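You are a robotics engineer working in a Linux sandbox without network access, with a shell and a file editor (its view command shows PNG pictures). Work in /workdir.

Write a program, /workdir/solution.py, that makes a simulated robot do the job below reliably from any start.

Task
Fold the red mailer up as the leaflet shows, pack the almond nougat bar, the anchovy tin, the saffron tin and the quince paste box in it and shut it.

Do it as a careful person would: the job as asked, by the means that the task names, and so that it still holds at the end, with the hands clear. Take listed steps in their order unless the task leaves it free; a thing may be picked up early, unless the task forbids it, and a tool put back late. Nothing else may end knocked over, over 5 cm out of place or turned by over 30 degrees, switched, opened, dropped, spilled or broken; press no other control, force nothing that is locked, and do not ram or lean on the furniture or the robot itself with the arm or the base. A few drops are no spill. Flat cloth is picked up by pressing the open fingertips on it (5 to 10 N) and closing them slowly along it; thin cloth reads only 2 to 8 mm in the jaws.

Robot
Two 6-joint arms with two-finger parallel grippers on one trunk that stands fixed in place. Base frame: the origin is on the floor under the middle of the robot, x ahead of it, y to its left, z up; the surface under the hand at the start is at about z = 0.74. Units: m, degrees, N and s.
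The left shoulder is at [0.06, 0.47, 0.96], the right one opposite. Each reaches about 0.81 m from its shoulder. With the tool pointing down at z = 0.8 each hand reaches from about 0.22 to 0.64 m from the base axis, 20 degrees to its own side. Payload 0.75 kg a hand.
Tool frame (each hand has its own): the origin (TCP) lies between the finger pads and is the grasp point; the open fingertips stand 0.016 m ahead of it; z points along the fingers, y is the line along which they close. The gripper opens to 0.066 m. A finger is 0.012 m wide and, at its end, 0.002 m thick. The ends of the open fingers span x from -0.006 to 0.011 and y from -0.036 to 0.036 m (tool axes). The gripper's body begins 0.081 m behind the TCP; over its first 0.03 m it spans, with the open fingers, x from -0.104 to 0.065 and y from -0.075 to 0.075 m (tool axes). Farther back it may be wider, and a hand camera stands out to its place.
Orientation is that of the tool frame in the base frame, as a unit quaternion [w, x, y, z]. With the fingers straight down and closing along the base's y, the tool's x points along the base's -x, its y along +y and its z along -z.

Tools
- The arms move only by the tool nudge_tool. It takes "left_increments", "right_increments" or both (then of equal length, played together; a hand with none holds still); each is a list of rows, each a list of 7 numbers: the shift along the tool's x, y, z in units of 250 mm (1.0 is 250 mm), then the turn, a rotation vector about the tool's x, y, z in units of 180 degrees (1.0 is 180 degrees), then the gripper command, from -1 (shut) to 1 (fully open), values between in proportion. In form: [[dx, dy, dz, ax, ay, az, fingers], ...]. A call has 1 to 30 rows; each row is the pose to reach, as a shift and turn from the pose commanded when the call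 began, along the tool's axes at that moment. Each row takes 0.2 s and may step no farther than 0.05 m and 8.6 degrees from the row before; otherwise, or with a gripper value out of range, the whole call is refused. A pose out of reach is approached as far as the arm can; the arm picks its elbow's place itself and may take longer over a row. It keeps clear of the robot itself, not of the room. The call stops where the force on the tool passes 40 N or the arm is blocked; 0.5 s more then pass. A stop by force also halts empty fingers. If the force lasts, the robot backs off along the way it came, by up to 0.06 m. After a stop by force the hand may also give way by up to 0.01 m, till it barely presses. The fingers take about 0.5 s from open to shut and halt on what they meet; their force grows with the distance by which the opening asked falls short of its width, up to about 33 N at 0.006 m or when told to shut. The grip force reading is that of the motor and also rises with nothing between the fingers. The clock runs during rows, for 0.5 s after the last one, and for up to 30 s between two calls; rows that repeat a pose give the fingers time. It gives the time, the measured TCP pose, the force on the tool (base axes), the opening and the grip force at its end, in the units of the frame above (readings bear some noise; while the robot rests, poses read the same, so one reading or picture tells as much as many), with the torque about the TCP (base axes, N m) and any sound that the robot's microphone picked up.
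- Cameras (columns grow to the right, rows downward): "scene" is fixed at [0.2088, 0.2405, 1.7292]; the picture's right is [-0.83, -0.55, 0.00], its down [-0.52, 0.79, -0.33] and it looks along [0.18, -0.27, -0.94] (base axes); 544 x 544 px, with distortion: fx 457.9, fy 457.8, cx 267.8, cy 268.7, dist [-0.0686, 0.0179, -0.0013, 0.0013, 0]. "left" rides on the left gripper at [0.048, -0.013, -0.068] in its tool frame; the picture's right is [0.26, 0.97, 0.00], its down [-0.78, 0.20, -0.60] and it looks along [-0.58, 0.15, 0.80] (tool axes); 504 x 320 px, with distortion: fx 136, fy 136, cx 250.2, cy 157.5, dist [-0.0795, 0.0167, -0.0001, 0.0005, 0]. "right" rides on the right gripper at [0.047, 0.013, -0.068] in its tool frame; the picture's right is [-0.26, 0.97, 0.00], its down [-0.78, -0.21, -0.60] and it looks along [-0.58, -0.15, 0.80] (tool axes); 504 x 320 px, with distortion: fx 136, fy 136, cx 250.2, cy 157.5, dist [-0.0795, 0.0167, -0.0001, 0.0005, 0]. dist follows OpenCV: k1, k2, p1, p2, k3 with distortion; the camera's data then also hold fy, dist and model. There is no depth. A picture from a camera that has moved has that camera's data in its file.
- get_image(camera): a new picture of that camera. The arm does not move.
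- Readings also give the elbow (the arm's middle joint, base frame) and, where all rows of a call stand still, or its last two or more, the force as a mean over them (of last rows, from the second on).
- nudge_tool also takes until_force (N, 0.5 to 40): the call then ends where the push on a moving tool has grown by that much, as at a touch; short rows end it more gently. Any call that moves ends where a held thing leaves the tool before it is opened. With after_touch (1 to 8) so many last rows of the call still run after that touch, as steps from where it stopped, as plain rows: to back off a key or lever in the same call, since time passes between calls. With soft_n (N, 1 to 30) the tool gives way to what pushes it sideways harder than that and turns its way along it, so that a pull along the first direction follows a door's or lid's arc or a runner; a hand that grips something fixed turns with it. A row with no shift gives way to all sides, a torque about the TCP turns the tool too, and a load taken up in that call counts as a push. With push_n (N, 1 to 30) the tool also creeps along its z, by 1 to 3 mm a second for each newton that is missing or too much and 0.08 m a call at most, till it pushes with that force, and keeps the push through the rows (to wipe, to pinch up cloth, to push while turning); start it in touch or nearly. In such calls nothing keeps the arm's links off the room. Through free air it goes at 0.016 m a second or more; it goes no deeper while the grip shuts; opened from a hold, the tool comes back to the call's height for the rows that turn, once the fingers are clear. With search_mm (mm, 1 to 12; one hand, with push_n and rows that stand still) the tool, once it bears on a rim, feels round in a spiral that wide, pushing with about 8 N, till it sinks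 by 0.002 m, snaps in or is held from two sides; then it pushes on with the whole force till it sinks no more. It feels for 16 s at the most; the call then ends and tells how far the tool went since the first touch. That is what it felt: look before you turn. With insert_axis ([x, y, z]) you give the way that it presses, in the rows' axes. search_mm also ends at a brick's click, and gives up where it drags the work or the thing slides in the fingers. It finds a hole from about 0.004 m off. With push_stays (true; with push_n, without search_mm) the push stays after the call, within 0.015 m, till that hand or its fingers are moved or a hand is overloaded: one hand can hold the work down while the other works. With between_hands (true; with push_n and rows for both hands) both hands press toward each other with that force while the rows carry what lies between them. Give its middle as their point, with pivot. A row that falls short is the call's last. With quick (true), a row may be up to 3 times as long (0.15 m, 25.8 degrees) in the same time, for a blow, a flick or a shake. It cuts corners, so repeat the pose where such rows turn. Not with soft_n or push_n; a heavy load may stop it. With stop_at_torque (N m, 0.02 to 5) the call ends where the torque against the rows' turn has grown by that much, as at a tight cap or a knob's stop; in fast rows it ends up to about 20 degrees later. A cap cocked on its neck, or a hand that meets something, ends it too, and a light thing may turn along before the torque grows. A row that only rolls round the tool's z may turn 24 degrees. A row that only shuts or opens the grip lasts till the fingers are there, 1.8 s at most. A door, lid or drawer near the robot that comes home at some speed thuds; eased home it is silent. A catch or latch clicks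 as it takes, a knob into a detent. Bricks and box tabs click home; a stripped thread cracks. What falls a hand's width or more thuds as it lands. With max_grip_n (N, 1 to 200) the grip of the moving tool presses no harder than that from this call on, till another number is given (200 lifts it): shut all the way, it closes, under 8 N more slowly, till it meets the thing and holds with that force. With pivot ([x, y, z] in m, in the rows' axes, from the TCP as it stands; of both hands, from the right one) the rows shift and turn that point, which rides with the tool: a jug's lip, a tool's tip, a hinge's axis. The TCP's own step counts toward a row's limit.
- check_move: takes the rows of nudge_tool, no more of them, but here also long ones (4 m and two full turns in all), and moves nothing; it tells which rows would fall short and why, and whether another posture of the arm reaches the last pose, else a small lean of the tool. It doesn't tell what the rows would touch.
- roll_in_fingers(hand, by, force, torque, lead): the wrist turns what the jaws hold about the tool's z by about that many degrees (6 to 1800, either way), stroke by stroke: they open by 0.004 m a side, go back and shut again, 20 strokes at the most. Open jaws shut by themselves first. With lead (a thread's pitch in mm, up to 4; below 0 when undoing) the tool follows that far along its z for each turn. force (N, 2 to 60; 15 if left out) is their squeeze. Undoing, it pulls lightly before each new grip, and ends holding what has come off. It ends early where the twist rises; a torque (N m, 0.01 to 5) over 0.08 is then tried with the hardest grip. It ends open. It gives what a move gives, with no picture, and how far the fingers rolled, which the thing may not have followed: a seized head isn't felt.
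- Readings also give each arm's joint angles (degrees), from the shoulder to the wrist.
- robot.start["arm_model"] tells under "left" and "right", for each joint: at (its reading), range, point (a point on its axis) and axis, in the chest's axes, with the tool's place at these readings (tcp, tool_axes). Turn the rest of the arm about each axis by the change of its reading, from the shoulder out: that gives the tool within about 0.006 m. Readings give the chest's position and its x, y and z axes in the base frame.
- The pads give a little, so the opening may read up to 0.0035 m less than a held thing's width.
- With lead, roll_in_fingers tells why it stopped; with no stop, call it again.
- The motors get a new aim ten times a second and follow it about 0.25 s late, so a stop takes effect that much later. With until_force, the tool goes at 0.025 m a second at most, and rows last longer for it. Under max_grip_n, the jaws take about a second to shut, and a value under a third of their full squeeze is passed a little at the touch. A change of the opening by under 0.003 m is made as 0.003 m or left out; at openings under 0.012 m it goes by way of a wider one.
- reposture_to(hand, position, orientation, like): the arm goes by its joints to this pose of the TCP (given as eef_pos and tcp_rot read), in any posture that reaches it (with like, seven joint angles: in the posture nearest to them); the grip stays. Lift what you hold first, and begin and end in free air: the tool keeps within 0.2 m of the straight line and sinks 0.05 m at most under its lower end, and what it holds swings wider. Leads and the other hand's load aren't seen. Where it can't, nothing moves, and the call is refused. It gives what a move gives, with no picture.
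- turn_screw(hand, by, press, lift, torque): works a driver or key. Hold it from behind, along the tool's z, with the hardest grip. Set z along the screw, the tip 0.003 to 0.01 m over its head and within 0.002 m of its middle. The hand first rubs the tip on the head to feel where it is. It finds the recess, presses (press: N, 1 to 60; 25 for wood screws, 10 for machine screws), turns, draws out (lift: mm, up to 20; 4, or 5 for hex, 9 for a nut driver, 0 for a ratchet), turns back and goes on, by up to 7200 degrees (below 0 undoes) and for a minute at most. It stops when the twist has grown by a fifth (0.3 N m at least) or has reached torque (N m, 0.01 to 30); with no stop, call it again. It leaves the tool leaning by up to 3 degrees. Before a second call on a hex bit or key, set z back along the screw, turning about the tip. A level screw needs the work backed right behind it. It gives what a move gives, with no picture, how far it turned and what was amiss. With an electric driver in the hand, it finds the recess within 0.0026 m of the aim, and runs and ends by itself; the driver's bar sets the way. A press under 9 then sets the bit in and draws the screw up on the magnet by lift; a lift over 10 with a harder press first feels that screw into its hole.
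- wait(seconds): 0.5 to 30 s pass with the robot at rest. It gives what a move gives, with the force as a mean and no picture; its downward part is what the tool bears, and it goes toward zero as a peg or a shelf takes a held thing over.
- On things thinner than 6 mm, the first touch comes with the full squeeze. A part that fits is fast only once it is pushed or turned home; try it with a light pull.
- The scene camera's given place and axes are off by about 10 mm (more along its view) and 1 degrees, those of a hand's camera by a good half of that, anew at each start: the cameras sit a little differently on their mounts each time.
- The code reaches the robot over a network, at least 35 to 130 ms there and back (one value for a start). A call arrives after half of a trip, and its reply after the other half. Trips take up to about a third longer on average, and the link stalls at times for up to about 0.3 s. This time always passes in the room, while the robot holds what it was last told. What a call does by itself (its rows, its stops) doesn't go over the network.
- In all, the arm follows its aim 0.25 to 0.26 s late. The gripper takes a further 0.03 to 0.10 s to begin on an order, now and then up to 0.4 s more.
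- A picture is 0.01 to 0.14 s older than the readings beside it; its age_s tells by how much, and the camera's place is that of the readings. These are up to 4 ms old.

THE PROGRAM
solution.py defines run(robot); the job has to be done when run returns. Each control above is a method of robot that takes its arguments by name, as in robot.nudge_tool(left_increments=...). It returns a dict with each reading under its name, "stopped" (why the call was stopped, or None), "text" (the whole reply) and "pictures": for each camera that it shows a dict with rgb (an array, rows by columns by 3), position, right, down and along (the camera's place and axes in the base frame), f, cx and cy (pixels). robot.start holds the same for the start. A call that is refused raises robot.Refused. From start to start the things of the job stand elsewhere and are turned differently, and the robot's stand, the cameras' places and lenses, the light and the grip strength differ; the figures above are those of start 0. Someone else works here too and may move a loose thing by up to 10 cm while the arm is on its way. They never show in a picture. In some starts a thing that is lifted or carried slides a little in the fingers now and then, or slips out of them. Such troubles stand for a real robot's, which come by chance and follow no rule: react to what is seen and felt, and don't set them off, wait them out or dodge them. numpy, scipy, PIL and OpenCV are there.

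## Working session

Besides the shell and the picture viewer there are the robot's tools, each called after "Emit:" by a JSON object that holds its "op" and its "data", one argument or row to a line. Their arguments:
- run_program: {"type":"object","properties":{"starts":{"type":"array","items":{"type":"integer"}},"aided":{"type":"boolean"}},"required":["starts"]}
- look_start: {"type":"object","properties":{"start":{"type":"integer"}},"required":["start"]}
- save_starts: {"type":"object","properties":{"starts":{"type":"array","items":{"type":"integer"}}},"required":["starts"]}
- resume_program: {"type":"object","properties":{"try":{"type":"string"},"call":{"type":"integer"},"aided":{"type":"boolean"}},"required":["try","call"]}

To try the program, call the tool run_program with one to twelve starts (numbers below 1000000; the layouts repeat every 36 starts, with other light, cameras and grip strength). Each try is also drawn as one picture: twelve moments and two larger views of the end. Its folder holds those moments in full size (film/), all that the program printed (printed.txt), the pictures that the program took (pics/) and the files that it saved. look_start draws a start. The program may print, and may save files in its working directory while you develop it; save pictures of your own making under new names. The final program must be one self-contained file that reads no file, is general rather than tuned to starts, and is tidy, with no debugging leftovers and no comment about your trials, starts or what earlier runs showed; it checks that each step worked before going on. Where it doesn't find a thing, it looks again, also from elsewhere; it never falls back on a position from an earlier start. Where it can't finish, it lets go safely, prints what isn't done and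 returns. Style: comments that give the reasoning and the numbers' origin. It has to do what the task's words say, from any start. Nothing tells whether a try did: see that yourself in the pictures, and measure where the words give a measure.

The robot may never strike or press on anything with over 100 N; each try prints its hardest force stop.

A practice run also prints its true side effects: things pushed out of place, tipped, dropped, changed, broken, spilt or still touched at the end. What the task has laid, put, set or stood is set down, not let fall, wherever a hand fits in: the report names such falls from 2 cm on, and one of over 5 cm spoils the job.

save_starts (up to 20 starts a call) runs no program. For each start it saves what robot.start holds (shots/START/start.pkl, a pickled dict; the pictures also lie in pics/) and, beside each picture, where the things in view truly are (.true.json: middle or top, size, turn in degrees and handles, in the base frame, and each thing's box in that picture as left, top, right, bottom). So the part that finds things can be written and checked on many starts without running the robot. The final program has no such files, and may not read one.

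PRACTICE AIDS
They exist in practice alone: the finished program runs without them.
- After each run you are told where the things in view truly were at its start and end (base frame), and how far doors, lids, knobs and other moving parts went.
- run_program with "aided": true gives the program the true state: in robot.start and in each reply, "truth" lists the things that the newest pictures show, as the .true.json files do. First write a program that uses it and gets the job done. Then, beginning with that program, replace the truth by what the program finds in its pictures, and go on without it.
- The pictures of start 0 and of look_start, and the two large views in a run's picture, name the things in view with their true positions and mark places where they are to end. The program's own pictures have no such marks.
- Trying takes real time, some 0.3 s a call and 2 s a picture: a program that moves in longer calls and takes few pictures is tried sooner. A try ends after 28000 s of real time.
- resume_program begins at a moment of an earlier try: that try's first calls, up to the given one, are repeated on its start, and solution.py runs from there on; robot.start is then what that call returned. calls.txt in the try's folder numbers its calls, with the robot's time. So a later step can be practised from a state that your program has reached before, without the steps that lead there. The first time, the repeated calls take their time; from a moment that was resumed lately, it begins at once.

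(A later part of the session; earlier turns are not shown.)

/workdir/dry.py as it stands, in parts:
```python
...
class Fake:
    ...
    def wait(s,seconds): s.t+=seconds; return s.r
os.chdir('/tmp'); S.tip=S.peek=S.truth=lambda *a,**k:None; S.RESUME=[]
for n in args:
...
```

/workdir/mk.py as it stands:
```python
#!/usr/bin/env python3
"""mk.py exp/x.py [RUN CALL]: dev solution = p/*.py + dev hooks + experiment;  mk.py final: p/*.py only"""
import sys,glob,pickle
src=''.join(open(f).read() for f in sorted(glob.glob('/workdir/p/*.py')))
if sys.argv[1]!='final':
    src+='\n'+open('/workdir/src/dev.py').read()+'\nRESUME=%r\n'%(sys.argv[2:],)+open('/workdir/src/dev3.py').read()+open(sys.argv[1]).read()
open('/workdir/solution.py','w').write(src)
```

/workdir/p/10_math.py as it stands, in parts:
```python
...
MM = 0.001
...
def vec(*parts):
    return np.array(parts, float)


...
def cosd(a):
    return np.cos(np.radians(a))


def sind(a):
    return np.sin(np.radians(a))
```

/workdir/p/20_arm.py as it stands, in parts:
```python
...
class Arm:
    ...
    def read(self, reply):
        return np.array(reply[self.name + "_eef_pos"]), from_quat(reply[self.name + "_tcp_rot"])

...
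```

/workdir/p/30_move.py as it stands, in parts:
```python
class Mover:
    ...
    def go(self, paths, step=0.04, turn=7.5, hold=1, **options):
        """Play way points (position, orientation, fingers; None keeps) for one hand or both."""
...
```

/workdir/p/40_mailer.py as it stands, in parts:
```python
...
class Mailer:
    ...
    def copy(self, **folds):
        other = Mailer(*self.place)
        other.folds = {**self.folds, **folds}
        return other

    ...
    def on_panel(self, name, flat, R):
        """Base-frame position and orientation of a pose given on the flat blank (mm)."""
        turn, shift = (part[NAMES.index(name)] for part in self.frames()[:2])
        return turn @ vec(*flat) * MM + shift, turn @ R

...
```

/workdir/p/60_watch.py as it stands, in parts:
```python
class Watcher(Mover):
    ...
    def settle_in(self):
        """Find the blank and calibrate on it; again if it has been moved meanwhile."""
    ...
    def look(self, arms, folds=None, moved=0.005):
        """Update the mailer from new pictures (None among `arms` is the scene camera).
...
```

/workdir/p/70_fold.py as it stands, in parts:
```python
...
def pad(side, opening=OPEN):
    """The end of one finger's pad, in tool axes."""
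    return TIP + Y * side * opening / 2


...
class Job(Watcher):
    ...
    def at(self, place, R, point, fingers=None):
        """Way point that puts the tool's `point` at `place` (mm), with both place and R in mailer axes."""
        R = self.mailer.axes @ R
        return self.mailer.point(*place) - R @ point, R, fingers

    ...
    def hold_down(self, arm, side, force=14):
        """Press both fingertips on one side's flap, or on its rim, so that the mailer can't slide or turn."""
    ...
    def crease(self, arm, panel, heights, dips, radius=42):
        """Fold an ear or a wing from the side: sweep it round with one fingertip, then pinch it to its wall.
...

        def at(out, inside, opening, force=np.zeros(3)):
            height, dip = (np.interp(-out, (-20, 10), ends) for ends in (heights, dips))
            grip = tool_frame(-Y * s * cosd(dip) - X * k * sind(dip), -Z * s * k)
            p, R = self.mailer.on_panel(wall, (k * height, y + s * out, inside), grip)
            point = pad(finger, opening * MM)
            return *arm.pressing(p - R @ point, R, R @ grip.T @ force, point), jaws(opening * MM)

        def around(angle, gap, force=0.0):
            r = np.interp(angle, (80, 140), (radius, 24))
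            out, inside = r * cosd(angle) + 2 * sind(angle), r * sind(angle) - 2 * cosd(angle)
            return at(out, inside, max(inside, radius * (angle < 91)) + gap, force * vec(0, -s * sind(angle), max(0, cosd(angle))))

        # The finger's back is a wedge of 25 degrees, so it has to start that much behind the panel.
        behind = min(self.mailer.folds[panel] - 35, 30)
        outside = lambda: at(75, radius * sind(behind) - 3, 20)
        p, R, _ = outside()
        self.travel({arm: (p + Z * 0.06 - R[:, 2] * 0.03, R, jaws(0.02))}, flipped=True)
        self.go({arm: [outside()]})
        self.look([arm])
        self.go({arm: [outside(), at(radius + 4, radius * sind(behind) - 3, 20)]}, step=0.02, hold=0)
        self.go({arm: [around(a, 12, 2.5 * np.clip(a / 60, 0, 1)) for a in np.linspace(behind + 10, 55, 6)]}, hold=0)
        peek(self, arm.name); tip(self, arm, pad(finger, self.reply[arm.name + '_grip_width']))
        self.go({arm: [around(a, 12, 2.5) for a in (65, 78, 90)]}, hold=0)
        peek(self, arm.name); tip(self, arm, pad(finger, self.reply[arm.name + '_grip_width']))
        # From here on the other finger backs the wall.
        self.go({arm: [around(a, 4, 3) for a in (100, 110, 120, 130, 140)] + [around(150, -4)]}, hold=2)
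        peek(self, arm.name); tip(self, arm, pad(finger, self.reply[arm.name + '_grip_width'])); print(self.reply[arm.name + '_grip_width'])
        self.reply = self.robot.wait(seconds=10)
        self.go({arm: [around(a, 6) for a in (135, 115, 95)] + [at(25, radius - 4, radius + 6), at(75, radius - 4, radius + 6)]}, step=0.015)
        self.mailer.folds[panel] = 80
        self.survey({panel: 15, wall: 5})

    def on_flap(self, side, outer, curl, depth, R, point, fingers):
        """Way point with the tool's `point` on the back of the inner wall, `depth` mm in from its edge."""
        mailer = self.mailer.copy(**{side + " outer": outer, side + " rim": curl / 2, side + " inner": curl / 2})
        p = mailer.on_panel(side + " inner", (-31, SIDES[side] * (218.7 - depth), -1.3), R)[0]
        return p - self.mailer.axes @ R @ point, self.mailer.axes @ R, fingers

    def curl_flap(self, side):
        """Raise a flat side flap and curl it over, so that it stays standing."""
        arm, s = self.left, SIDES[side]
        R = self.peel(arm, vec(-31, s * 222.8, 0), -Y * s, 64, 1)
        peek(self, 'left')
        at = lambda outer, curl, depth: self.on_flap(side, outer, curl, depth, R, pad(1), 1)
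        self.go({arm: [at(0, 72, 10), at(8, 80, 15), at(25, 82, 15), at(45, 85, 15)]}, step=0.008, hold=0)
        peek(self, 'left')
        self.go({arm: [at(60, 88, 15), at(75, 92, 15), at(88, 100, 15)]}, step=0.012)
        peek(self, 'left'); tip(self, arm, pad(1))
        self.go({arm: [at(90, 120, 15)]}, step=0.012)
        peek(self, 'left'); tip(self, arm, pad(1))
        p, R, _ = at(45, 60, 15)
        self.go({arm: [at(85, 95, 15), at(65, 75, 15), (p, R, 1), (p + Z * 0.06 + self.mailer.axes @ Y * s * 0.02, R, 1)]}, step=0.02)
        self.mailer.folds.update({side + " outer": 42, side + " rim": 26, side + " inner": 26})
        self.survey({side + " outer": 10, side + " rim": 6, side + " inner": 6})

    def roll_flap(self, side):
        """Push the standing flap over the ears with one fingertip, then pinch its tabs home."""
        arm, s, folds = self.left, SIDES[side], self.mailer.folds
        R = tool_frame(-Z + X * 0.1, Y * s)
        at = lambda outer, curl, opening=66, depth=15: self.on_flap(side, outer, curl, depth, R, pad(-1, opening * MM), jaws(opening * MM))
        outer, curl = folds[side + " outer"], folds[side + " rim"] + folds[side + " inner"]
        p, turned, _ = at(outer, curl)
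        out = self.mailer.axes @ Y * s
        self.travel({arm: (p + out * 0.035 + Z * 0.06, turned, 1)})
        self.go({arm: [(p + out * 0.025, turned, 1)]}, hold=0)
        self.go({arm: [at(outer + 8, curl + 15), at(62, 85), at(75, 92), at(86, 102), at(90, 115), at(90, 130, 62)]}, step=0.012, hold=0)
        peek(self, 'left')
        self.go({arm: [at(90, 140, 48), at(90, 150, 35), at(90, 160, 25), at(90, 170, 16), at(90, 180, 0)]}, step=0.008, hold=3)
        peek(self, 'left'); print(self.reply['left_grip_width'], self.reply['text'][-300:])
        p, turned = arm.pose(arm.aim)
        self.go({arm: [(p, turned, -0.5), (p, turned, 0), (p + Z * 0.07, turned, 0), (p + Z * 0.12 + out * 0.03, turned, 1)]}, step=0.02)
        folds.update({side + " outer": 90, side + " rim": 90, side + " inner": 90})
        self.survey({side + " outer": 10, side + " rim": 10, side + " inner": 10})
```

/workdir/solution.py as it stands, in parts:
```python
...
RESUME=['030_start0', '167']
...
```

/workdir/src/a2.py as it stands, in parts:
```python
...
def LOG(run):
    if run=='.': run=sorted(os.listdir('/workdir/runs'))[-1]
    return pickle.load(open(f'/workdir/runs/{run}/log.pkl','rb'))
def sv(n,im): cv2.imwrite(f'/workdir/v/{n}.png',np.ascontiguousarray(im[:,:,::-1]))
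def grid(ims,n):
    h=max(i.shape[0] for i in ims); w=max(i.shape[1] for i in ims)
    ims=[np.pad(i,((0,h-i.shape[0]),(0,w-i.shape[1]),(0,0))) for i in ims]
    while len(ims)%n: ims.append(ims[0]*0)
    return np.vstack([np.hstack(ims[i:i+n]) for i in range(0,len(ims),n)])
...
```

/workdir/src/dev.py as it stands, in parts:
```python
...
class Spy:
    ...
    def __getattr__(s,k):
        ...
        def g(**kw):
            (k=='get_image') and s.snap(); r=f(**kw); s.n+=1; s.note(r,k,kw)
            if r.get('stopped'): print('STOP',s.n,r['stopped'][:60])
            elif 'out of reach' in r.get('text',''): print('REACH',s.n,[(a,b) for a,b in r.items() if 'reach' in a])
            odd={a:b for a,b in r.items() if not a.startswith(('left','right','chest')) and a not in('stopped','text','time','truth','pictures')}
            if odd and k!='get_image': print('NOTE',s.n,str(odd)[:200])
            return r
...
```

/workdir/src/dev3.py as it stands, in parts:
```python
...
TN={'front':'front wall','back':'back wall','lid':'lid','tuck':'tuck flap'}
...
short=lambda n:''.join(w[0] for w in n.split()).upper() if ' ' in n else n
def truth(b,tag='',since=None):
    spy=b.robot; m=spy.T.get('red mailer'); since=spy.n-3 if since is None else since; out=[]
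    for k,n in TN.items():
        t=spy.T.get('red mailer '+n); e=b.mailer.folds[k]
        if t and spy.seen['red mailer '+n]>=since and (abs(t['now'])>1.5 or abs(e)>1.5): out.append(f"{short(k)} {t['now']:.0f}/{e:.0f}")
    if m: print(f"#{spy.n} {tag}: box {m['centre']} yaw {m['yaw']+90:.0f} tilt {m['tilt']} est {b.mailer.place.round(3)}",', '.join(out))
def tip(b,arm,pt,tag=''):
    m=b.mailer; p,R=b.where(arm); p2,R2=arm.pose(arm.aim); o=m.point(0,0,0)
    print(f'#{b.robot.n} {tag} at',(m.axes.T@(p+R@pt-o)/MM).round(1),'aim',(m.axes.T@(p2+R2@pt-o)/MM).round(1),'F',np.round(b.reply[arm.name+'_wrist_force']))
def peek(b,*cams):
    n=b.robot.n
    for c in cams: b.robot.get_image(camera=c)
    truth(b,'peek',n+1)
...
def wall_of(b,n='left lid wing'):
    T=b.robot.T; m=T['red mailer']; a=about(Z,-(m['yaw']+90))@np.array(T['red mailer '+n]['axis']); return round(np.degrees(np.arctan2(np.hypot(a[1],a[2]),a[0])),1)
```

Emit:
{"op": "resume_program", "data": {
  "try": "030_start0",
  "call": 167,
  "aided": true
}}

```text
start 0: the program ran to its end; ended at 404 s after 14 calls; force stops 0; side effects: parcel right inner is still touched; parcel left inner is still touched; picture: runs/031_start0/film.png
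truly, at the start (base frame, m): red mailer middle [0.35, 0.148, 0.741], turned -80.0 degrees; almond nougat bar middle [0.328, -0.225, 0.752], turned 67.0 degrees; red mailer inside top [0.354, 0.149, 0.743], turned -80.0 degrees; anchovy tin middle [0.4, -0.255, 0.752], turned 67.0 degrees; saffron tin middle [0.476, -0.333, 0.752], turned 157.0 degrees; quince paste box middle [0.508, -0.255, 0.752], turned 157.0 degrees; red mailer right outer wall middle [0.372, 0.023, 0.741], turned to -0.0 degrees (shut 90.0, open 0.0); red mailer right front ear middle [0.286, 0.014, 0.741], turned to -0.0 degrees (shut 90.0, open 0.0); red mailer right wall top middle [0.378, -0.009, 0.741], turned to 0.0 degrees (shut 90.0, open 0.0); red mailer front wall middle [0.264, 0.133, 0.741], turned to 0.0 degrees (shut 90.0, open 0.0); red mailer right back ear middle [0.457, 0.044, 0.741], turned to 0.0 degrees (shut 90.0, open 0.0); red mailer right inner wall middle [0.384, -0.04, 0.741], turned to 0.0 degrees (shut 90.0, open 0.0); red mailer back wall middle [0.437, 0.164, 0.741], turned to -0.0 degrees (shut 90.0, open 0.0); black treats tray middle [0.418, -0.263, 0.746], turned 67.0 degrees; red mailer left outer wall middle [0.328, 0.274, 0.741], turned to -0.0 degrees (shut 90.0, open 0.0); red mailer right lid wing middle [0.542, 0.072, 0.741], turned to 0.0 degrees (shut 90.0, open 0.0)
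truly, at the end (base frame, m): red mailer middle [0.412, 0.171, 0.742], turned -92.0 degrees; almond nougat bar middle [0.328, -0.225, 0.752], turned 67.0 degrees; red mailer inside top [0.416, 0.171, 0.743], turned -92.0 degrees; anchovy tin middle [0.4, -0.255, 0.752], turned 67.0 degrees; saffron tin middle [0.476, -0.333, 0.752], turned 157.0 degrees; quince paste box middle [0.508, -0.255, 0.752], turned 157.0 degrees; red mailer left front ear middle [0.379, 0.268, 0.772], turned to 89.4 degrees (shut 90.0, open 0.0); red mailer right inner wall middle [0.403, -0.021, 0.741], turned to 0.3 degrees (shut 90.0, open 0.0); red mailer right wall top middle [0.405, 0.011, 0.741], turned to -0.3 degrees (shut 90.0, open 0.0); red mailer left outer wall middle [0.416, 0.27, 0.771], turned to 89.2 degrees (shut 90.0, open 0.0); red mailer left inner wall middle [0.415, 0.258, 0.774], turned to 104.7 degrees (shut 90.0, open 0.0); red mailer left wall top middle [0.416, 0.267, 0.801], turned to 64.6 degrees (shut 90.0, open 0.0); red mailer right outer wall middle [0.406, 0.044, 0.742], turned to -0.0 degrees (shut 90.0, open 0.0); red mailer left back ear middle [0.452, 0.264, 0.772], turned to 89.4 degrees (shut 90.0, open 0.0); red mailer right front ear middle [0.34, 0.053, 0.769], turned to -8.4 degrees (shut 90.0, open 0.0); red mailer right back ear middle [0.474, 0.048, 0.768], turned to -12.1 degrees (shut 90.0, open 0.0)
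truly, parts that move: red mailer right outer wall turns from 90 (shut) to 0 (open) degrees: -0 at the start, -0 to 0.8 on the way, -0 at the end; red mailer right front ear turns from 90 (shut) to 0 (open) degrees: -0 at the start, -8.4 to -0 on the way, -8.4 at the end; red mailer right wall top turns from 90 (shut) to 0 (open) degrees: 0 at the start, -0.3 to 1.2 on the way, -0.3 at the end; red mailer front wall turns from 90 (shut) to 0 (open) degrees: 0 at the start, 0 to 82.8 on the way, 82.6 at the end; red mailer right back ear turns from 90 (shut) to 0 (open) degrees: 0 at the start, -12.1 to 0 on the way, -12.1 at the end; red mailer right inner wall turns from 90 (shut) to 0 (open) degrees: 0 at the start, 0 to 1.2 on the way, 0.3 at the end; red mailer back wall turns from 90 (shut) to 0 (open) degrees: -0 at the start, -0 to -0 on the way, -0 at the end; red mailer left outer wall turns from 90 (shut) to 0 (open) degrees: -0 at the start, -0 to 93.7 on the way, 89.2 at the end
#167 begin at [-27.8  89.7  26.2] aim [-31.   86.3  18.6] F [-11.   9.  20.]
#169 peek: box [0.411, 0.171, 0.743] yaw -2 tilt 0 est [ 0.418  0.171 -2.812] LFE 90/99, LBE 90/91, LO 90/49, LR 67/28, LI 108/27, RFE -8/-14, RBE -12/-13
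#169 open w 0.0174 g 0.9 at [-31.   85.8  23.5] aim [-31.   87.5  24. ] F [ 6. -5. -6.]
#171 peek: box [0.411, 0.171, 0.75] yaw -2 tilt 3 est [ 0.418  0.171 -2.812] LFE 90/99, LBE 90/91, LO 90/49, LR 67/28, LI 109/27, RFE -8/-14, RBE -12/-13
#171 up w 0.0174 g 0.4 at [-30.9  84.9  35.6] aim [-31.   87.5  36. ] F [ 2. -4. -7.]
#173 peek: box [0.412, 0.171, 0.742] yaw -2 tilt 0 est [ 0.418  0.171 -2.812] LFE 90/99, LBE 90/91, LO 90/49, LR 68/28, LI 108/27, RFE -8/-14, RBE -12/-13
#173 down light w 0.0141 g 0.5 at [-29.7  86.6  20.2] aim [-31.   88.1  20. ] F [ 0. -2.  3.]
#175 peek: box [0.412, 0.171, 0.742] yaw -2 tilt 0 est [ 0.418  0.171 -2.812] LFE 90/99, LBE 90/91, LO 90/49, LR 69/28, LI 111/27, RFE -8/-14, RBE -12/-13
#175 8N w 0.009 g 6.1 at [-30.9  89.4  18.7] aim [-31.   81.7  18. ] F [-8. 10.  9.]
#177 peek: box [0.412, 0.171, 0.741] yaw -2 tilt 0 est [ 0.418  0.171 -2.812] LFE 90/99, LBE 90/91, LO 90/49, LR 69/28, LI 111/27, RFE -8/-14, RBE -12/-13
#177 slide w 0.009 g 6.6 at [-28.1  89.6   8.4] aim [-31.   81.7   6. ] F [-4.  8. 12.]
#179 peek: box [0.412, 0.171, 0.742] yaw -2 tilt 0 est [ 0.418  0.171 -2.812] LFE 90/99, LBE 90/91, LO 90/49, LR 69/28, LI 111/27, RFE -8/-14, RBE -12/-13
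#179 hard w 0.0081 g 33.2 at [-28.1  90.2   8.4] aim [-28.1  90.1   8.4] F [ 7. -6. -6.]
#181 peek: box [0.412, 0.171, 0.742] yaw -2 tilt 0 est [ 0.418  0.171 -2.812] LFE 89/99, LBE 89/91, LO 89/49, LR 65/28, LI 105/27, RFE -8/-14, RBE -12/-13
#181 let go w 0.0336 g 0.9 at [-29.2  79.    8.2] aim [-28.   77.3   8.3] F [ 4. -2. -5.]
real 90
```

```bash
cd /workdir && python3 - <<'E'
exec(open('src/a2.py').read())
for run in('030_start0','031_start0'):
  L=LOG(run)
  for e in L:
    if e['kind']=='get_image' and 'left' in e['pics']:
        T=e['T']; tr={t['name'] for t in e['r'].get('truth') or []}
        print(e['n'],[(short(k),T['red mailer '+TN[k]]['now'],'' if 'red mailer '+TN[k] in tr else 'old') for k in('front','back','left front ear','left back ear','left outer','left rim','left inner')],T['red mailer left front ear']['axis'],T['red mailer left back ear']['axis'])
ims=[]
for e in L:
    if e['n'] in(169,171,175,181): ims.append(cv2.resize(e['pics']['left']['rgb'][60:260,130:330],None,fx=3.2,fy=3.2,interpolation=cv2.INTER_CUBIC))
sv('a',grid(ims,2))
E
```

```text
144 [('front', 82.8, 'old'), ('back', 86.5, 'old'), ('LFE', 100.3, ''), ('LBE', 93.2, ''), ('LO', 0.3, ''), ('LR', 0.8, ''), ('LI', -0.0, '')] [0.12, -0.01, -0.99] [0.14, -0.01, 0.99]
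152 [('front', 82.8, 'old'), ('back', 86.5, 'old'), ('LFE', 100.3, ''), ('LBE', 93.2, ''), ('LO', 15.1, ''), ('LR', 24.3, ''), ('LI', 13.1, '')] [0.12, 0.0, -0.99] [0.14, -0.01, 0.99]
154 [('front', 82.8, 'old'), ('back', 86.5, 'old'), ('LFE', 100.3, ''), ('LBE', 93.2, ''), ('LO', 70.7, ''), ('LR', 15.6, ''), ('LI', 4.6, '')] [0.12, 0.0, -0.99] [0.14, -0.01, 0.99]
156 [('front', 82.5, ''), ('back', 86.5, 'old'), ('LFE', 124.3, ''), ('LBE', 93.2, 'old'), ('LO', 93.4, ''), ('LR', 76.3, ''), ('LI', 13.3, '')] [0.13, -0.01, -0.99] [0.14, -0.01, 0.99]
158 [('front', 82.6, ''), ('back', 86.5, 'old'), ('LFE', 126.2, ''), ('LBE', 93.2, 'old'), ('LO', 93.7, ''), ('LR', 66.1, ''), ('LI', 31.6, '')] [0.13, -0.01, -0.99] [0.14, -0.01, 0.99]
161 [('front', 82.6, 'old'), ('back', 86.5, 'old'), ('LFE', 100.3, ''), ('LBE', 93.2, 'old'), ('LO', 49.1, ''), ('LR', 37.8, ''), ('LI', 12.7, '')] [0.13, -0.01, -0.99] [0.14, -0.01, 0.99]
166 [('front', 82.6, 'old'), ('back', 86.5, 'old'), ('LFE', 97.2, ''), ('LBE', 96.1, ''), ('LO', 91.1, ''), ('LR', 73.5, ''), ('LI', 55.6, '')] [0.12, 0.0, -0.99] [0.14, -0.01, 0.99]
168 [('front', 82.6, 'old'), ('back', 86.5, 'old'), ('LFE', 89.9, ''), ('LBE', 89.9, ''), ('LO', 90.4, ''), ('LR', 69.1, ''), ('LI', 110.9, '')] [0.12, 0.0, -0.99] [0.12, 0.0, 0.99]
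171 [('front', 82.6, 'old'), ('back', 86.5, 'old'), ('LFE', 88.1, ''), ('LBE', 89.9, 'old'), ('LO', 50.4, ''), ('LR', 39.6, ''), ('LI', 57.9, '')] [0.12, -0.01, -0.99] [0.12, 0.0, 0.99]
169 [('front', 82.6, 'old'), ('back', 86.5, 'old'), ('LFE', 89.5, ''), ('LBE', 89.5, ''), ('LO', 89.7, ''), ('LR', 66.8, ''), ('LI', 108.5, '')] [0.12, 0.0, -0.99] [0.12, -0.01, 0.99]
171 [('front', 82.6, 'old'), ('back', 86.5, 'old'), ('LFE', 89.5, ''), ('LBE', 89.5, ''), ('LO', 89.7, ''), ('LR', 66.7, ''), ('LI', 109.0, '')] [0.12, 0.05, -0.99] [0.12, -0.06, 0.99]
173 [('front', 82.6, 'old'), ('back', 86.5, 'old'), ('LFE', 89.5, ''), ('LBE', 89.5, ''), ('LO', 89.7, ''), ('LR', 67.9, ''), ('LI', 107.9, '')] [0.12, -0.01, -0.99] [0.12, -0.01, 0.99]
175 [('front', 82.6, 'old'), ('back', 86.5, 'old'), ('LFE', 90.0, ''), ('LBE', 90.0, ''), ('LO', 90.4, ''), ('LR', 68.6, ''), ('LI', 111.3, '')] [0.12, -0.01, -0.99] [0.12, -0.01, 0.99]
177 [('front', 82.6, 'old'), ('back', 86.5, 'old'), ('LFE', 90.0, ''), ('LBE', 90.0, ''), ('LO', 90.4, ''), ('LR', 69.1, ''), ('LI', 110.9, '')] [0.12, -0.01, -0.99] [0.12, -0.01, 0.99]
179 [('front', 82.6, 'old'), ('back', 86.5, 'old'), ('LFE', 89.6, ''), ('LBE', 89.6, ''), ('LO', 90.0, ''), ('LR', 69.2, ''), ('LI', 110.9, '')] [0.12, 0.0, -0.99] [0.12, -0.01, 0.99]
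181 [('front', 82.6, 'old'), ('back', 86.5, 'old'), ('LFE', 89.4, ''), ('LBE', 89.4, ''), ('LO', 89.2, ''), ('LR', 64.6, ''), ('LI', 104.7, '')] [0.12, -0.01, -0.99] [0.12, -0.01, 0.99]
```

View /workdir/v/a.png

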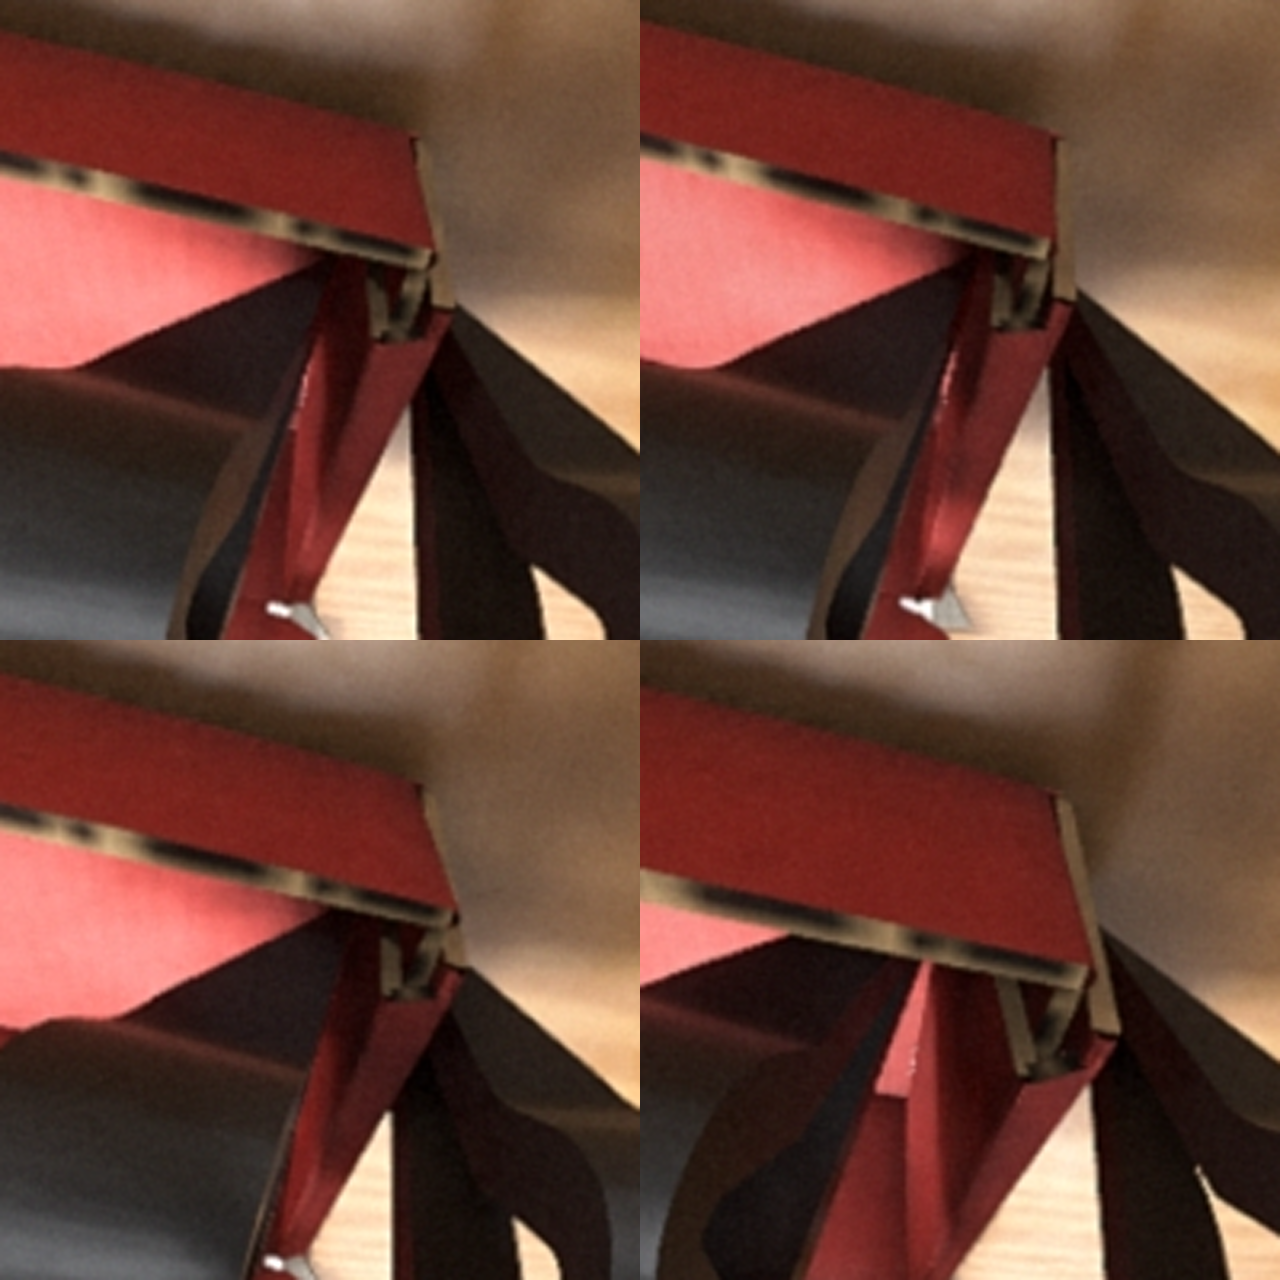

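```bash
cd /workdir
python3 - <<'E'
s=open('p/70_fold.py').read()
s=s.replace("""        def at(out, inside, opening, force=np.zeros(3)):
            height, dip""","""        def at(out, inside, opening, force=np.zeros(3), lean=0.0):
            height, dip""")
s=s.replace("""            p, R = self.mailer.on_panel(wall, (k * height, y + s * out, inside), grip)
            point = pad(finger, opening * MM)""","""            p, R = self.mailer.copy(**{wall: 87 + lean}).on_panel(wall, (k * height, y + s * out, inside), grip)
            point = pad(finger, opening * MM)""")
s=s.replace("""        def around(angle, gap, force=0.0):""","""        def around(angle, gap, force=0.0, lean=0.0):""")
s=s.replace("""force * vec(0, -s * sind(angle), max(0, cosd(angle))))""","""force * vec(0, -s * sind(angle), max(0, cosd(angle))), lean)""")
a=s.index("        self.go({arm: [around(a, 12, 2.5 * np"); b=s.index("        self.mailer.folds[panel] = 80")
s=s[:a]+"""        self.go({arm: [around(a, 12, 2.5 * np.clip(a / 60, 0, 1)) for a in np.linspace(behind + 10, 90, 9)]}, hold=0)
        # From here on the other finger backs the wall.
        self.go({arm: [around(a, 4, 3) for a in (100, 110, 120, 130, 140)] + [around(150, -4, lean=6)]}, hold=2)
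        self.reply = self.robot.wait(seconds=2)
        peek(self, arm.name); print(wall_of(self, panel))
        # It stays there while the jaws open, so that the wall is left as upright as its crease allows.
        self.go({arm: [around(a, 0, lean=8) for a in (140, 125, 110, 95)]}, step=0.015)
        peek(self, arm.name); print(wall_of(self, panel))
        self.go({arm: [at(0, radius, radius + 10), at(25, radius, radius + 10), at(75, radius, radius + 10)]}, step=0.015)
"""+s[b:]
s=s.replace("""        self.go({arm: [outside()]})
        self.look([arm])
        self.go({arm: [outside(), at""","""        self.go({arm: [outside(), at""")
s=s.replace("self.mailer.folds[panel] = 80","self.mailer.folds[panel] = 88")
a=s.index("        peek(self, 'left')\n        at = lambda outer, curl, depth"); b=s.index("        self.mailer.folds.update({side + \" outer\": 42")
s=s[:a]+"""        at = lambda outer, curl, depth: self.on_flap(side, outer, curl, depth, R, pad(1), 1)
        self.go({arm: [at(0, 72, 10), at(8, 80, 15), at(25, 82, 15), at(45, 85, 15)]}, step=0.008, hold=0)
        self.go({arm: [at(60, 85, 15), at(75, 80, 15), at(86, 75, 15)]}, step=0.012)
        peek(self, 'left'); tip(self, arm, pad(1))
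        p, R, _ = at(40, 35, 15)
        self.go({arm: [at(75, 65, 15), at(60, 50, 15), (p, R, 1), (p + Z * 0.06 + self.mailer.axes @ Y * s * 0.02, R, 1)]}, step=0.02)
"""+s[b:]
s=s.replace("""{side + " outer": 42, side + " rim": 26, side + " inner": 26}""","""{side + " outer": 46, side + " rim": 20, side + " inner": 14}""")
s=s.replace("""peek(self, 'left'); print(self.reply['left_grip_width'], self.reply['text'][-300:])""","""peek(self, 'left'); print(self.reply['left_grip_width'], wall_of(self, 'left front ear'), wall_of(self, 'left back ear'))""")
open('p/70_fold.py','w').write(s)
E
cat > exp/h1.py <<'E'
def main(b):
    L,Rr=b.left,b.right
    if not RESUME: b.settle_in(); b.mailer.place[:]=(.416,.17,-2); b.mailer.folds.update(front=86,back=84)
    w=lambda:print('walls',wall_of(b,'left front ear'),wall_of(b,'left back ear'))
    b.hold_down(Rr,'right')
    b.crease(L,'left back ear',(59+28,59+39),(27,20)); truth(b); w()
    b.crease(L,'left front ear',(59+22,59+28),(32,28)); truth(b); w()
    b.curl_flap('left'); truth(b); w()
    b.roll_flap('left'); truth(b); w()
E
python3 mk.py exp/h1.py && sed -i 's/S.tip=S.peek=S.truth=/S.tip=S.peek=S.truth=S.wall_of=/' dry.py && python3 dry.py 0; python3 mk.py exp/h1.py 027_start0 103
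```

```text
NOTE 1 {'arm_model': {'left': {'at': [53.75, 25.83, 0.0, 60.95, 0.04, 94.54, 53.49], 'range': [[-175.0, 175.0], [-104.0, 70.0], [0.0, 0.0], [2.0, 178.0], [-175.0, 175.0], [-105.0, 126.0], [-175.0, 175.0]], '
NOTE 2 {'arm_model': {'left': {'at': [53.75, 25.83, 0.0, 60.95, 0.04, 94.54, 53.49], 'range': [[-175.0, 175.0], [-104.0, 70.0], [0.0, 0.0], [2.0, 178.0], [-175.0, 175.0], [-105.0, 126.0], [-175.0, 175.0]], '
NOTE 3 {'arm_model': {'left': {'at': [53.75, 25.83, 0.0, 60.95, 0.04, 94.54, 53.49], 'range': [[-175.0, 175.0], [-104.0, 70.0], [0.0, 0.0], [2.0, 178.0], [-175.0, 175.0], [-105.0, 126.0], [-175.0, 175.0]], '
NOTE 4 {'arm_model': {'left': {'at': [53.75, 25.83, 0.0, 60.95, 0.04, 94.54, 53.49], 'range': [[-175.0, 175.0], [-104.0, 70.0], [0.0, 0.0], [2.0, 178.0], [-175.0, 175.0], [-105.0, 126.0], [-175.0, 175.0]], '
NOTE 5 {'arm_model': {'left': {'at': [53.75, 25.83, 0.0, 60.95, 0.04, 94.54, 53.49], 'range': [[-175.0, 175.0], [-104.0, 70.0], [0.0, 0.0], [2.0, 178.0], [-175.0, 175.0], [-105.0, 126.0], [-175.0, 175.0]], '
NOTE 6 {'arm_model': {'left': {'at': [53.75, 25.83, 0.0, 60.95, 0.04, 94.54, 53.49], 'range': [[-175.0, 175.0], [-104.0, 70.0], [0.0, 0.0], [2.0, 178.0], [-175.0, 175.0], [-105.0, 126.0], [-175.0, 175.0]], '
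NOTE 7 {'arm_model': {'left': {'at': [53.75, 25.83, 0.0, 60.95, 0.04, 94.54, 53.49], 'range': [[-175.0, 175.0], [-104.0, 70.0], [0.0, 0.0], [2.0, 178.0], [-175.0, 175.0], [-105.0, 126.0], [-175.0, 175.0]], '
NOTE 8 {'arm_model': {'left': {'at': [53.75, 25.83, 0.0, 60.95, 0.04, 94.54, 53.49], 'range': [[-175.0, 175.0], [-104.0, 70.0], [0.0, 0.0], [2.0, 178.0], [-175.0, 175.0], [-105.0, 126.0], [-175.0, 175.0]], '
NOTE 9 {'arm_model': {'left': {'at': [53.75, 25.83, 0.0, 60.95, 0.04, 94.54, 53.49], 'range': [[-175.0, 175.0], [-104.0, 70.0], [0.0, 0.0], [2.0, 178.0], [-175.0, 175.0], [-105.0, 126.0], [-175.0, 175.0]], '
NOTE 10 {'arm_model': {'left': {'at': [53.75, 25.83, 0.0, 60.95, 0.04, 94.54, 53.49], 'range': [[-175.0, 175.0], [-104.0, 70.0], [0.0, 0.0], [2.0, 178.0], [-175.0, 175.0], [-105.0, 126.0], [-175.0, 175.0]], '
None
NOTE 11 {'arm_model': {'left': {'at': [53.75, 25.83, 0.0, 60.95, 0.04, 94.54, 53.49], 'range': [[-175.0, 175.0], [-104.0, 70.0], [0.0, 0.0], [2.0, 178.0], [-175.0, 175.0], [-105.0, 126.0], [-175.0, 175.0]], '
None
NOTE 12 {'arm_model': {'left': {'at': [53.75, 25.83, 0.0, 60.95, 0.04, 94.54, 53.49], 'range': [[-175.0, 175.0], [-104.0, 70.0], [0.0, 0.0], [2.0, 178.0], [-175.0, 175.0], [-105.0, 126.0], [-175.0, 175.0]], '
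NOTE 13 {'arm_model': {'left': {'at': [53.75, 25.83, 0.0, 60.95, 0.04, 94.54, 53.49], 'range': [[-175.0, 175.0], [-104.0, 70.0], [0.0, 0.0], [2.0, 178.0], [-175.0, 175.0], [-105.0, 126.0], [-175.0, 175.0]], '
NOTE 14 {'arm_model': {'left': {'at': [53.75, 25.83, 0.0, 60.95, 0.04, 94.54, 53.49], 'range': [[-175.0, 175.0], [-104.0, 70.0], [0.0, 0.0], [2.0, 178.0], [-175.0, 175.0], [-105.0, 126.0], [-175.0, 175.0]], '
walls None None
NOTE 15 {'arm_model': {'left': {'at': [53.75, 25.83, 0.0, 60.95, 0.04, 94.54, 53.49], 'range': [[-175.0, 175.0], [-104.0, 70.0], [0.0, 0.0], [2.0, 178.0], [-175.0, 175.0], [-105.0, 126.0], [-175.0, 175.0]], '
NOTE 16 {'arm_model': {'left': {'at': [53.75, 25.83, 0.0, 60.95, 0.04, 94.54, 53.49], 'range': [[-175.0, 175.0], [-104.0, 70.0], [0.0, 0.0], [2.0, 178.0], [-175.0, 175.0], [-105.0, 126.0], [-175.0, 175.0]], '
NOTE 17 {'arm_model': {'left': {'at': [53.75, 25.83, 0.0, 60.95, 0.04, 94.54, 53.49], 'range': [[-175.0, 175.0], [-104.0, 70.0], [0.0, 0.0], [2.0, 178.0], [-175.0, 175.0], [-105.0, 126.0], [-175.0, 175.0]], '
NOTE 18 {'arm_model': {'left': {'at': [53.75, 25.83, 0.0, 60.95, 0.04, 94.54, 53.49], 'range': [[-175.0, 175.0], [-104.0, 70.0], [0.0, 0.0], [2.0, 178.0], [-175.0, 175.0], [-105.0, 126.0], [-175.0, 175.0]], '
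NOTE 19 {'arm_model': {'left': {'at': [53.75, 25.83, 0.0, 60.95, 0.04, 94.54, 53.49], 'range': [[-175.0, 175.0], [-104.0, 70.0], [0.0, 0.0], [2.0, 178.0], [-175.0, 175.0], [-105.0, 126.0], [-175.0, 175.0]], '
NOTE 20 {'arm_model': {'left': {'at': [53.75, 25.83, 0.0, 60.95, 0.04, 94.54, 53.49], 'range': [[-175.0, 175.0], [-104.0, 70.0], [0.0, 0.0], [2.0, 178.0], [-175.0, 175.0], [-105.0, 126.0], [-175.0, 175.0]], '
None
NOTE 21 {'arm_model': {'left': {'at': [53.75, 25.83, 0.0, 60.95, 0.04, 94.54, 53.49], 'range': [[-175.0, 175.0], [-104.0, 70.0], [0.0, 0.0], [2.0, 178.0], [-175.0, 175.0], [-105.0, 126.0], [-175.0, 175.0]], '
None
NOTE 22 {'arm_model': {'left': {'at': [53.75, 25.83, 0.0, 60.95, 0.04, 94.54, 53.49], 'range': [[-175.0, 175.0], [-104.0, 70.0], [0.0, 0.0], [2.0, 178.0], [-175.0, 175.0], [-105.0, 126.0], [-175.0, 175.0]], '
NOTE 23 {'arm_model': {'left': {'at': [53.75, 25.83, 0.0, 60.95, 0.04, 94.54, 53.49], 'range': [[-175.0, 175.0], [-104.0, 70.0], [0.0, 0.0], [2.0, 178.0], [-175.0, 175.0], [-105.0, 126.0], [-175.0, 175.0]], '
NOTE 24 {'arm_model': {'left': {'at': [53.75, 25.83, 0.0, 60.95, 0.04, 94.54, 53.49], 'range': [[-175.0, 175.0], [-104.0, 70.0], [0.0, 0.0], [2.0, 178.0], [-175.0, 175.0], [-105.0, 126.0], [-175.0, 175.0]], '
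walls None None
NOTE 25 {'arm_model': {'left': {'at': [53.75, 25.83, 0.0, 60.95, 0.04, 94.54, 53.49], 'range': [[-175.0, 175.0], [-104.0, 70.0], [0.0, 0.0], [2.0, 178.0], [-175.0, 175.0], [-105.0, 126.0], [-175.0, 175.0]], '
NOTE 26 {'arm_model': {'left': {'at': [53.75, 25.83, 0.0, 60.95, 0.04, 94.54, 53.49], 'range': [[-175.0, 175.0], [-104.0, 70.0], [0.0, 0.0], [2.0, 178.0], [-175.0, 175.0], [-105.0, 126.0], [-175.0, 175.0]], '
NOTE 27 {'arm_model': {'left': {'at': [53.75, 25.83, 0.0, 60.95, 0.04, 94.54, 53.49], 'range': [[-175.0, 175.0], [-104.0, 70.0], [0.0, 0.0], [2.0, 178.0], [-175.0, 175.0], [-105.0, 126.0], [-175.0, 175.0]], '
NOTE 28 {'arm_model': {'left': {'at': [53.75, 25.83, 0.0, 60.95, 0.04, 94.54, 53.49], 'range': [[-175.0, 175.0], [-104.0, 70.0], [0.0, 0.0], [2.0, 178.0], [-175.0, 175.0], [-105.0, 126.0], [-175.0, 175.0]], '
NOTE 29 {'arm_model': {'left': {'at': [53.75, 25.83, 0.0, 60.95, 0.04, 94.54, 53.49], 'range': [[-175.0, 175.0], [-104.0, 70.0], [0.0, 0.0], [2.0, 178.0], [-175.0, 175.0], [-105.0, 126.0], [-175.0, 175.0]], '
NOTE 30 {'arm_model': {'left': {'at': [53.75, 25.83, 0.0, 60.95, 0.04, 94.54, 53.49], 'range': [[-175.0, 175.0], [-104.0, 70.0], [0.0, 0.0], [2.0, 178.0], [-175.0, 175.0], [-105.0, 126.0], [-175.0, 175.0]], '
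NOTE 31 {'arm_model': {'left': {'at': [53.75, 25.83, 0.0, 60.95, 0.04, 94.54, 53.49], 'range': [[-175.0, 175.0], [-104.0, 70.0], [0.0, 0.0], [2.0, 178.0], [-175.0, 175.0], [-105.0, 126.0], [-175.0, 175.0]], '
NOTE 32 {'arm_model': {'left': {'at': [53.75, 25.83, 0.0, 60.95, 0.04, 94.54, 53.49], 'range': [[-175.0, 175.0], [-104.0, 70.0], [0.0, 0.0], [2.0, 178.0], [-175.0, 175.0], [-105.0, 126.0], [-175.0, 175.0]], '
NOTE 33 {'arm_model': {'left': {'at': [53.75, 25.83, 0.0, 60.95, 0.04, 94.54, 53.49], 'range': [[-175.0, 175.0], [-104.0, 70.0], [0.0, 0.0], [2.0, 178.0], [-175.0, 175.0], [-105.0, 126.0], [-175.0, 175.0]], '
NOTE 34 {'arm_model': {'left': {'at': [53.75, 25.83, 0.0, 60.95, 0.04, 94.54, 53.49], 'range': [[-175.0, 175.0], [-104.0, 70.0], [0.0, 0.0], [2.0, 178.0], [-175.0, 175.0], [-105.0, 126.0], [-175.0, 175.0]], '
NOTE 35 {'arm_model': {'left': {'at': [53.75, 25.83, 0.0, 60.95, 0.04, 94.54, 53.49], 'range': [[-175.0, 175.0], [-104.0, 70.0], [0.0, 0.0], [2.0, 178.0], [-175.0, 175.0], [-105.0, 126.0], [-175.0, 175.0]], '
NOTE 36 {'arm_model': {'left': {'at': [53.75, 25.83, 0.0, 60.95, 0.04, 94.54, 53.49], 'range': [[-175.0, 175.0], [-104.0, 70.0], [0.0, 0.0], [2.0, 178.0], [-175.0, 175.0], [-105.0, 126.0], [-175.0, 175.0]], '
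NOTE 37 {'arm_model': {'left': {'at': [53.75, 25.83, 0.0, 60.95, 0.04, 94.54, 53.49], 'range': [[-175.0, 175.0], [-104.0, 70.0], [0.0, 0.0], [2.0, 178.0], [-175.0, 175.0], [-105.0, 126.0], [-175.0, 175.0]], '
NOTE 38 {'arm_model': {'left': {'at': [53.75, 25.83, 0.0, 60.95, 0.04, 94.54, 53.49], 'range': [[-175.0, 175.0], [-104.0, 70.0], [0.0, 0.0], [2.0, 178.0], [-175.0, 175.0], [-105.0, 126.0], [-175.0, 175.0]], '
NOTE 39 {'arm_model': {'left': {'at': [53.75, 25.83, 0.0, 60.95, 0.04, 94.54, 53.49], 'range': [[-175.0, 175.0], [-104.0, 70.0], [0.0, 0.0], [2.0, 178.0], [-175.0, 175.0], [-105.0, 126.0], [-175.0, 175.0]], '
walls None None
NOTE 40 {'arm_model': {'left': {'at': [53.75, 25.83, 0.0, 60.95, 0.04, 94.54, 53.49], 'range': [[-175.0, 175.0], [-104.0, 70.0], [0.0, 0.0], [2.0, 178.0], [-175.0, 175.0], [-105.0, 126.0], [-175.0, 175.0]], '
NOTE 41 {'arm_model': {'left': {'at': [53.75, 25.83, 0.0, 60.95, 0.04, 94.54, 53.49], 'range': [[-175.0, 175.0], [-104.0, 70.0], [0.0, 0.0], [2.0, 178.0], [-175.0, 175.0], [-105.0, 126.0], [-175.0, 175.0]], '
NOTE 42 {'arm_model': {'left': {'at': [53.75, 25.83, 0.0, 60.95, 0.04, 94.54, 53.49], 'range': [[-175.0, 175.0], [-104.0, 70.0], [0.0, 0.0], [2.0, 178.0], [-175.0, 175.0], [-105.0, 126.0], [-175.0, 175.0]], '
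NOTE 43 {'arm_model': {'left': {'at': [53.75, 25.83, 0.0, 60.95, 0.04, 94.54, 53.49], 'range': [[-175.0, 175.0], [-104.0, 70.0], [0.0, 0.0], [2.0, 178.0], [-175.0, 175.0], [-105.0, 126.0], [-175.0, 175.0]], '
0.002 None None
NOTE 44 {'arm_model': {'left': {'at': [53.75, 25.83, 0.0, 60.95, 0.04, 94.54, 53.49], 'range': [[-175.0, 175.0], [-104.0, 70.0], [0.0, 0.0], [2.0, 178.0], [-175.0, 175.0], [-105.0, 126.0], [-175.0, 175.0]], '
NOTE 45 {'arm_model': {'left': {'at': [53.75, 25.83, 0.0, 60.95, 0.04, 94.54, 53.49], 'range': [[-175.0, 175.0], [-104.0, 70.0], [0.0, 0.0], [2.0, 178.0], [-175.0, 175.0], [-105.0, 126.0], [-175.0, 175.0]], '
walls None None
real 0
start 0 sim time 112
```

```bash
cd /workdir && sed -i "s/a not in('stopped','text','time','truth','pictures')}/a not in('stopped','text','time','truth','pictures') and a not in s.start}/" src/dev.py && python3 mk.py exp/h1.py 027_start0 103
```

```text
(no output)
```

Emit:
{"op": "resume_program", "data": {
  "try": "027_start0",
  "call": 103,
  "aided": true
}}

```text
start 0: the program ran to its end; ended at 382 s after 59 calls; force stops 0; side effects: parcel right inner is still touched; picture: runs/032_start0/film.png
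truly, at the start (base frame, m): red mailer middle [0.35, 0.148, 0.741], turned -80.0 degrees; almond nougat bar middle [0.328, -0.225, 0.752], turned 67.0 degrees; red mailer inside top [0.354, 0.149, 0.743], turned -80.0 degrees; anchovy tin middle [0.4, -0.255, 0.752], turned 67.0 degrees; saffron tin middle [0.476, -0.333, 0.752], turned 157.0 degrees; quince paste box middle [0.508, -0.255, 0.752], turned 157.0 degrees; red mailer right outer wall middle [0.372, 0.023, 0.741], turned to -0.0 degrees (shut 90.0, open 0.0); red mailer right front ear middle [0.286, 0.014, 0.741], turned to -0.0 degrees (shut 90.0, open 0.0); red mailer right wall top middle [0.378, -0.009, 0.741], turned to 0.0 degrees (shut 90.0, open 0.0); red mailer front wall middle [0.264, 0.133, 0.741], turned to 0.0 degrees (shut 90.0, open 0.0); red mailer right back ear middle [0.457, 0.044, 0.741], turned to 0.0 degrees (shut 90.0, open 0.0); red mailer right inner wall middle [0.384, -0.04, 0.741], turned to 0.0 degrees (shut 90.0, open 0.0); red mailer back wall middle [0.437, 0.164, 0.741], turned to -0.0 degrees (shut 90.0, open 0.0); black treats tray middle [0.418, -0.263, 0.746], turned 67.0 degrees; red mailer left outer wall middle [0.328, 0.274, 0.741], turned to -0.0 degrees (shut 90.0, open 0.0); red mailer right lid wing middle [0.542, 0.072, 0.741], turned to 0.0 degrees (shut 90.0, open 0.0)
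truly, at the end (base frame, m): red mailer middle [0.41, 0.17, 0.742], turned -92.0 degrees; almond nougat bar middle [0.328, -0.225, 0.752], turned 67.0 degrees; red mailer inside top [0.414, 0.17, 0.743], turned -92.0 degrees; anchovy tin middle [0.4, -0.255, 0.752], turned 67.0 degrees; saffron tin middle [0.476, -0.333, 0.752], turned 157.0 degrees; quince paste box middle [0.508, -0.255, 0.752], turned 157.0 degrees; red mailer right inner wall middle [0.403, -0.022, 0.741], turned to 0.4 degrees (shut 90.0, open 0.0); red mailer right wall top middle [0.404, 0.01, 0.741], turned to -0.1 degrees (shut 90.0, open 0.0); red mailer right outer wall middle [0.406, 0.043, 0.742], turned to -0.4 degrees (shut 90.0, open 0.0); red mailer right front ear middle [0.341, 0.052, 0.769], turned to -8.4 degrees (shut 90.0, open 0.0); red mailer right back ear middle [0.473, 0.047, 0.769], turned to -12.1 degrees (shut 90.0, open 0.0); red mailer left inner wall middle [0.414, 0.28, 0.808], turned to 56.3 degrees (shut 90.0, open 0.0); red mailer left wall top middle [0.415, 0.305, 0.79], turned to 41.7 degrees (shut 90.0, open 0.0); red mailer right lid wing middle [0.479, 0.059, 0.858], turned to 0.1 degrees (shut 90.0, open 0.0); red mailer left front ear middle [0.379, 0.266, 0.771], turned to 89.5 degrees (shut 90.0, open 0.0); red mailer left outer wall middle [0.414, 0.287, 0.764], turned to 50.8 degrees (shut 90.0, open 0.0)
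truly, parts that move: red mailer right outer wall turns from 90 (shut) to 0 (open) degrees: -0 at the start, -0.4 to 0.1 on the way, -0.4 at the end; red mailer right front ear turns from 90 (shut) to 0 (open) degrees: -0 at the start, -8.5 to -0 on the way, -8.4 at the end; red mailer right wall top turns from 90 (shut) to 0 (open) degrees: 0 at the start, -0.3 to 0 on the way, -0.1 at the end; red mailer front wall turns from 90 (shut) to 0 (open) degrees: 0 at the start, 0 to 96.8 on the way, 86.3 at the end; red mailer right back ear turns from 90 (shut) to 0 (open) degrees: 0 at the start, -12.1 to 0 on the way, -12.1 at the end; red mailer right inner wall turns from 90 (shut) to 0 (open) degrees: 0 at the start, 0 to 0.4 on the way, 0.4 at the end; red mailer back wall turns from 90 (shut) to 0 (open) degrees: -0 at the start, -0 to 94.9 on the way, 94 at the end; red mailer left outer wall turns from 90 (shut) to 0 (open) degrees: -0 at the start, -0 to 91 on the way, 50.8 at the end
#113 peek: box [0.406, 0.172, 0.742] yaw -1 tilt 0 est [ 0.416  0.17  -2.191] back 94/83, LBE 167/4, RFE -8/-8, RBE -12/-12
94.0
#115 peek: box [0.406, 0.172, 0.742] yaw -1 tilt 0 est [ 0.416  0.17  -2.191] LBE 97/4, RFE -8/-8, RBE -12/-12
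88.9
#120 : box [0.406, 0.172, 0.742] yaw -1 tilt 0 est [ 0.412  0.17  -1.486] LFE 4/4, RFE -8/-10, RBE -12/-12
walls 86.6 87.1
#127 peek: box [0.408, 0.172, 0.742] yaw -1 tilt 0 est [ 0.412  0.17  -1.486] front 97/86, LFE 163/4, LBE 93/93, RFE -8/-10, RBE -12/-12
96.9
#129 peek: box [0.408, 0.172, 0.742] yaw -2 tilt 0 est [ 0.412  0.17  -1.486] LFE 100/4, LBE 93/93, RFE -8/-10, RBE -12/-12
88.9
#134 : box [0.408, 0.172, 0.742] yaw -2 tilt 0 est [ 0.414  0.169 -2.104] LFE 92/91, RFE -8/-10, RBE -12/-12
walls 86.6 86.6
#144 pushed table 0.9 at [-39.5 221.4   1.1] aim [-39.8 211.    2.3] F [1. 7. 3.]
#148 peek: box [0.409, 0.17, 0.742] yaw -2 tilt 0 est [ 0.416  0.17  -1.922] front 86/87, LFE 106/91, LO 91/0, LR 49/0, LI 13/0, RFE -8/-10, RBE -12/-12
#148  at [-28.3  64.4  80.6] aim [-31.   60.6  79.2] F [-6.  6.  3.]
#152 : box [0.409, 0.17, 0.742] yaw -2 tilt 0 est [ 0.416  0.169 -2.462] LFE 92/90, LO 45/44, LR 22/18, LI 3/9, RFE -8/-9, RBE -12/-14
walls 86.6 86.6
#156 peek: box [0.409, 0.17, 0.742] yaw -2 tilt 0 est [ 0.416  0.169 -2.462] LFE 96/90, LBE 95/93, LO 91/44, LR 78/18, LI 51/9, RFE -8/-9, RBE -12/-14
#158 peek: box [0.41, 0.17, 0.741] yaw -2 tilt 0 est [ 0.416  0.169 -2.462] LFE 90/90, LBE 90/93, LO 90/44, LR 72/18, LI 108/9, RFE -8/-9, RBE -12/-14
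0.0081 86.0 83.7
#162 : box [0.41, 0.17, 0.742] yaw -2 tilt 0 est [ 0.417  0.169 -2.689] LFE 90/90, LO 51/50, LR 42/90, LI 56/86, RFE -8/-8, RBE -12/-14
walls 86.0 83.7
real 537
```

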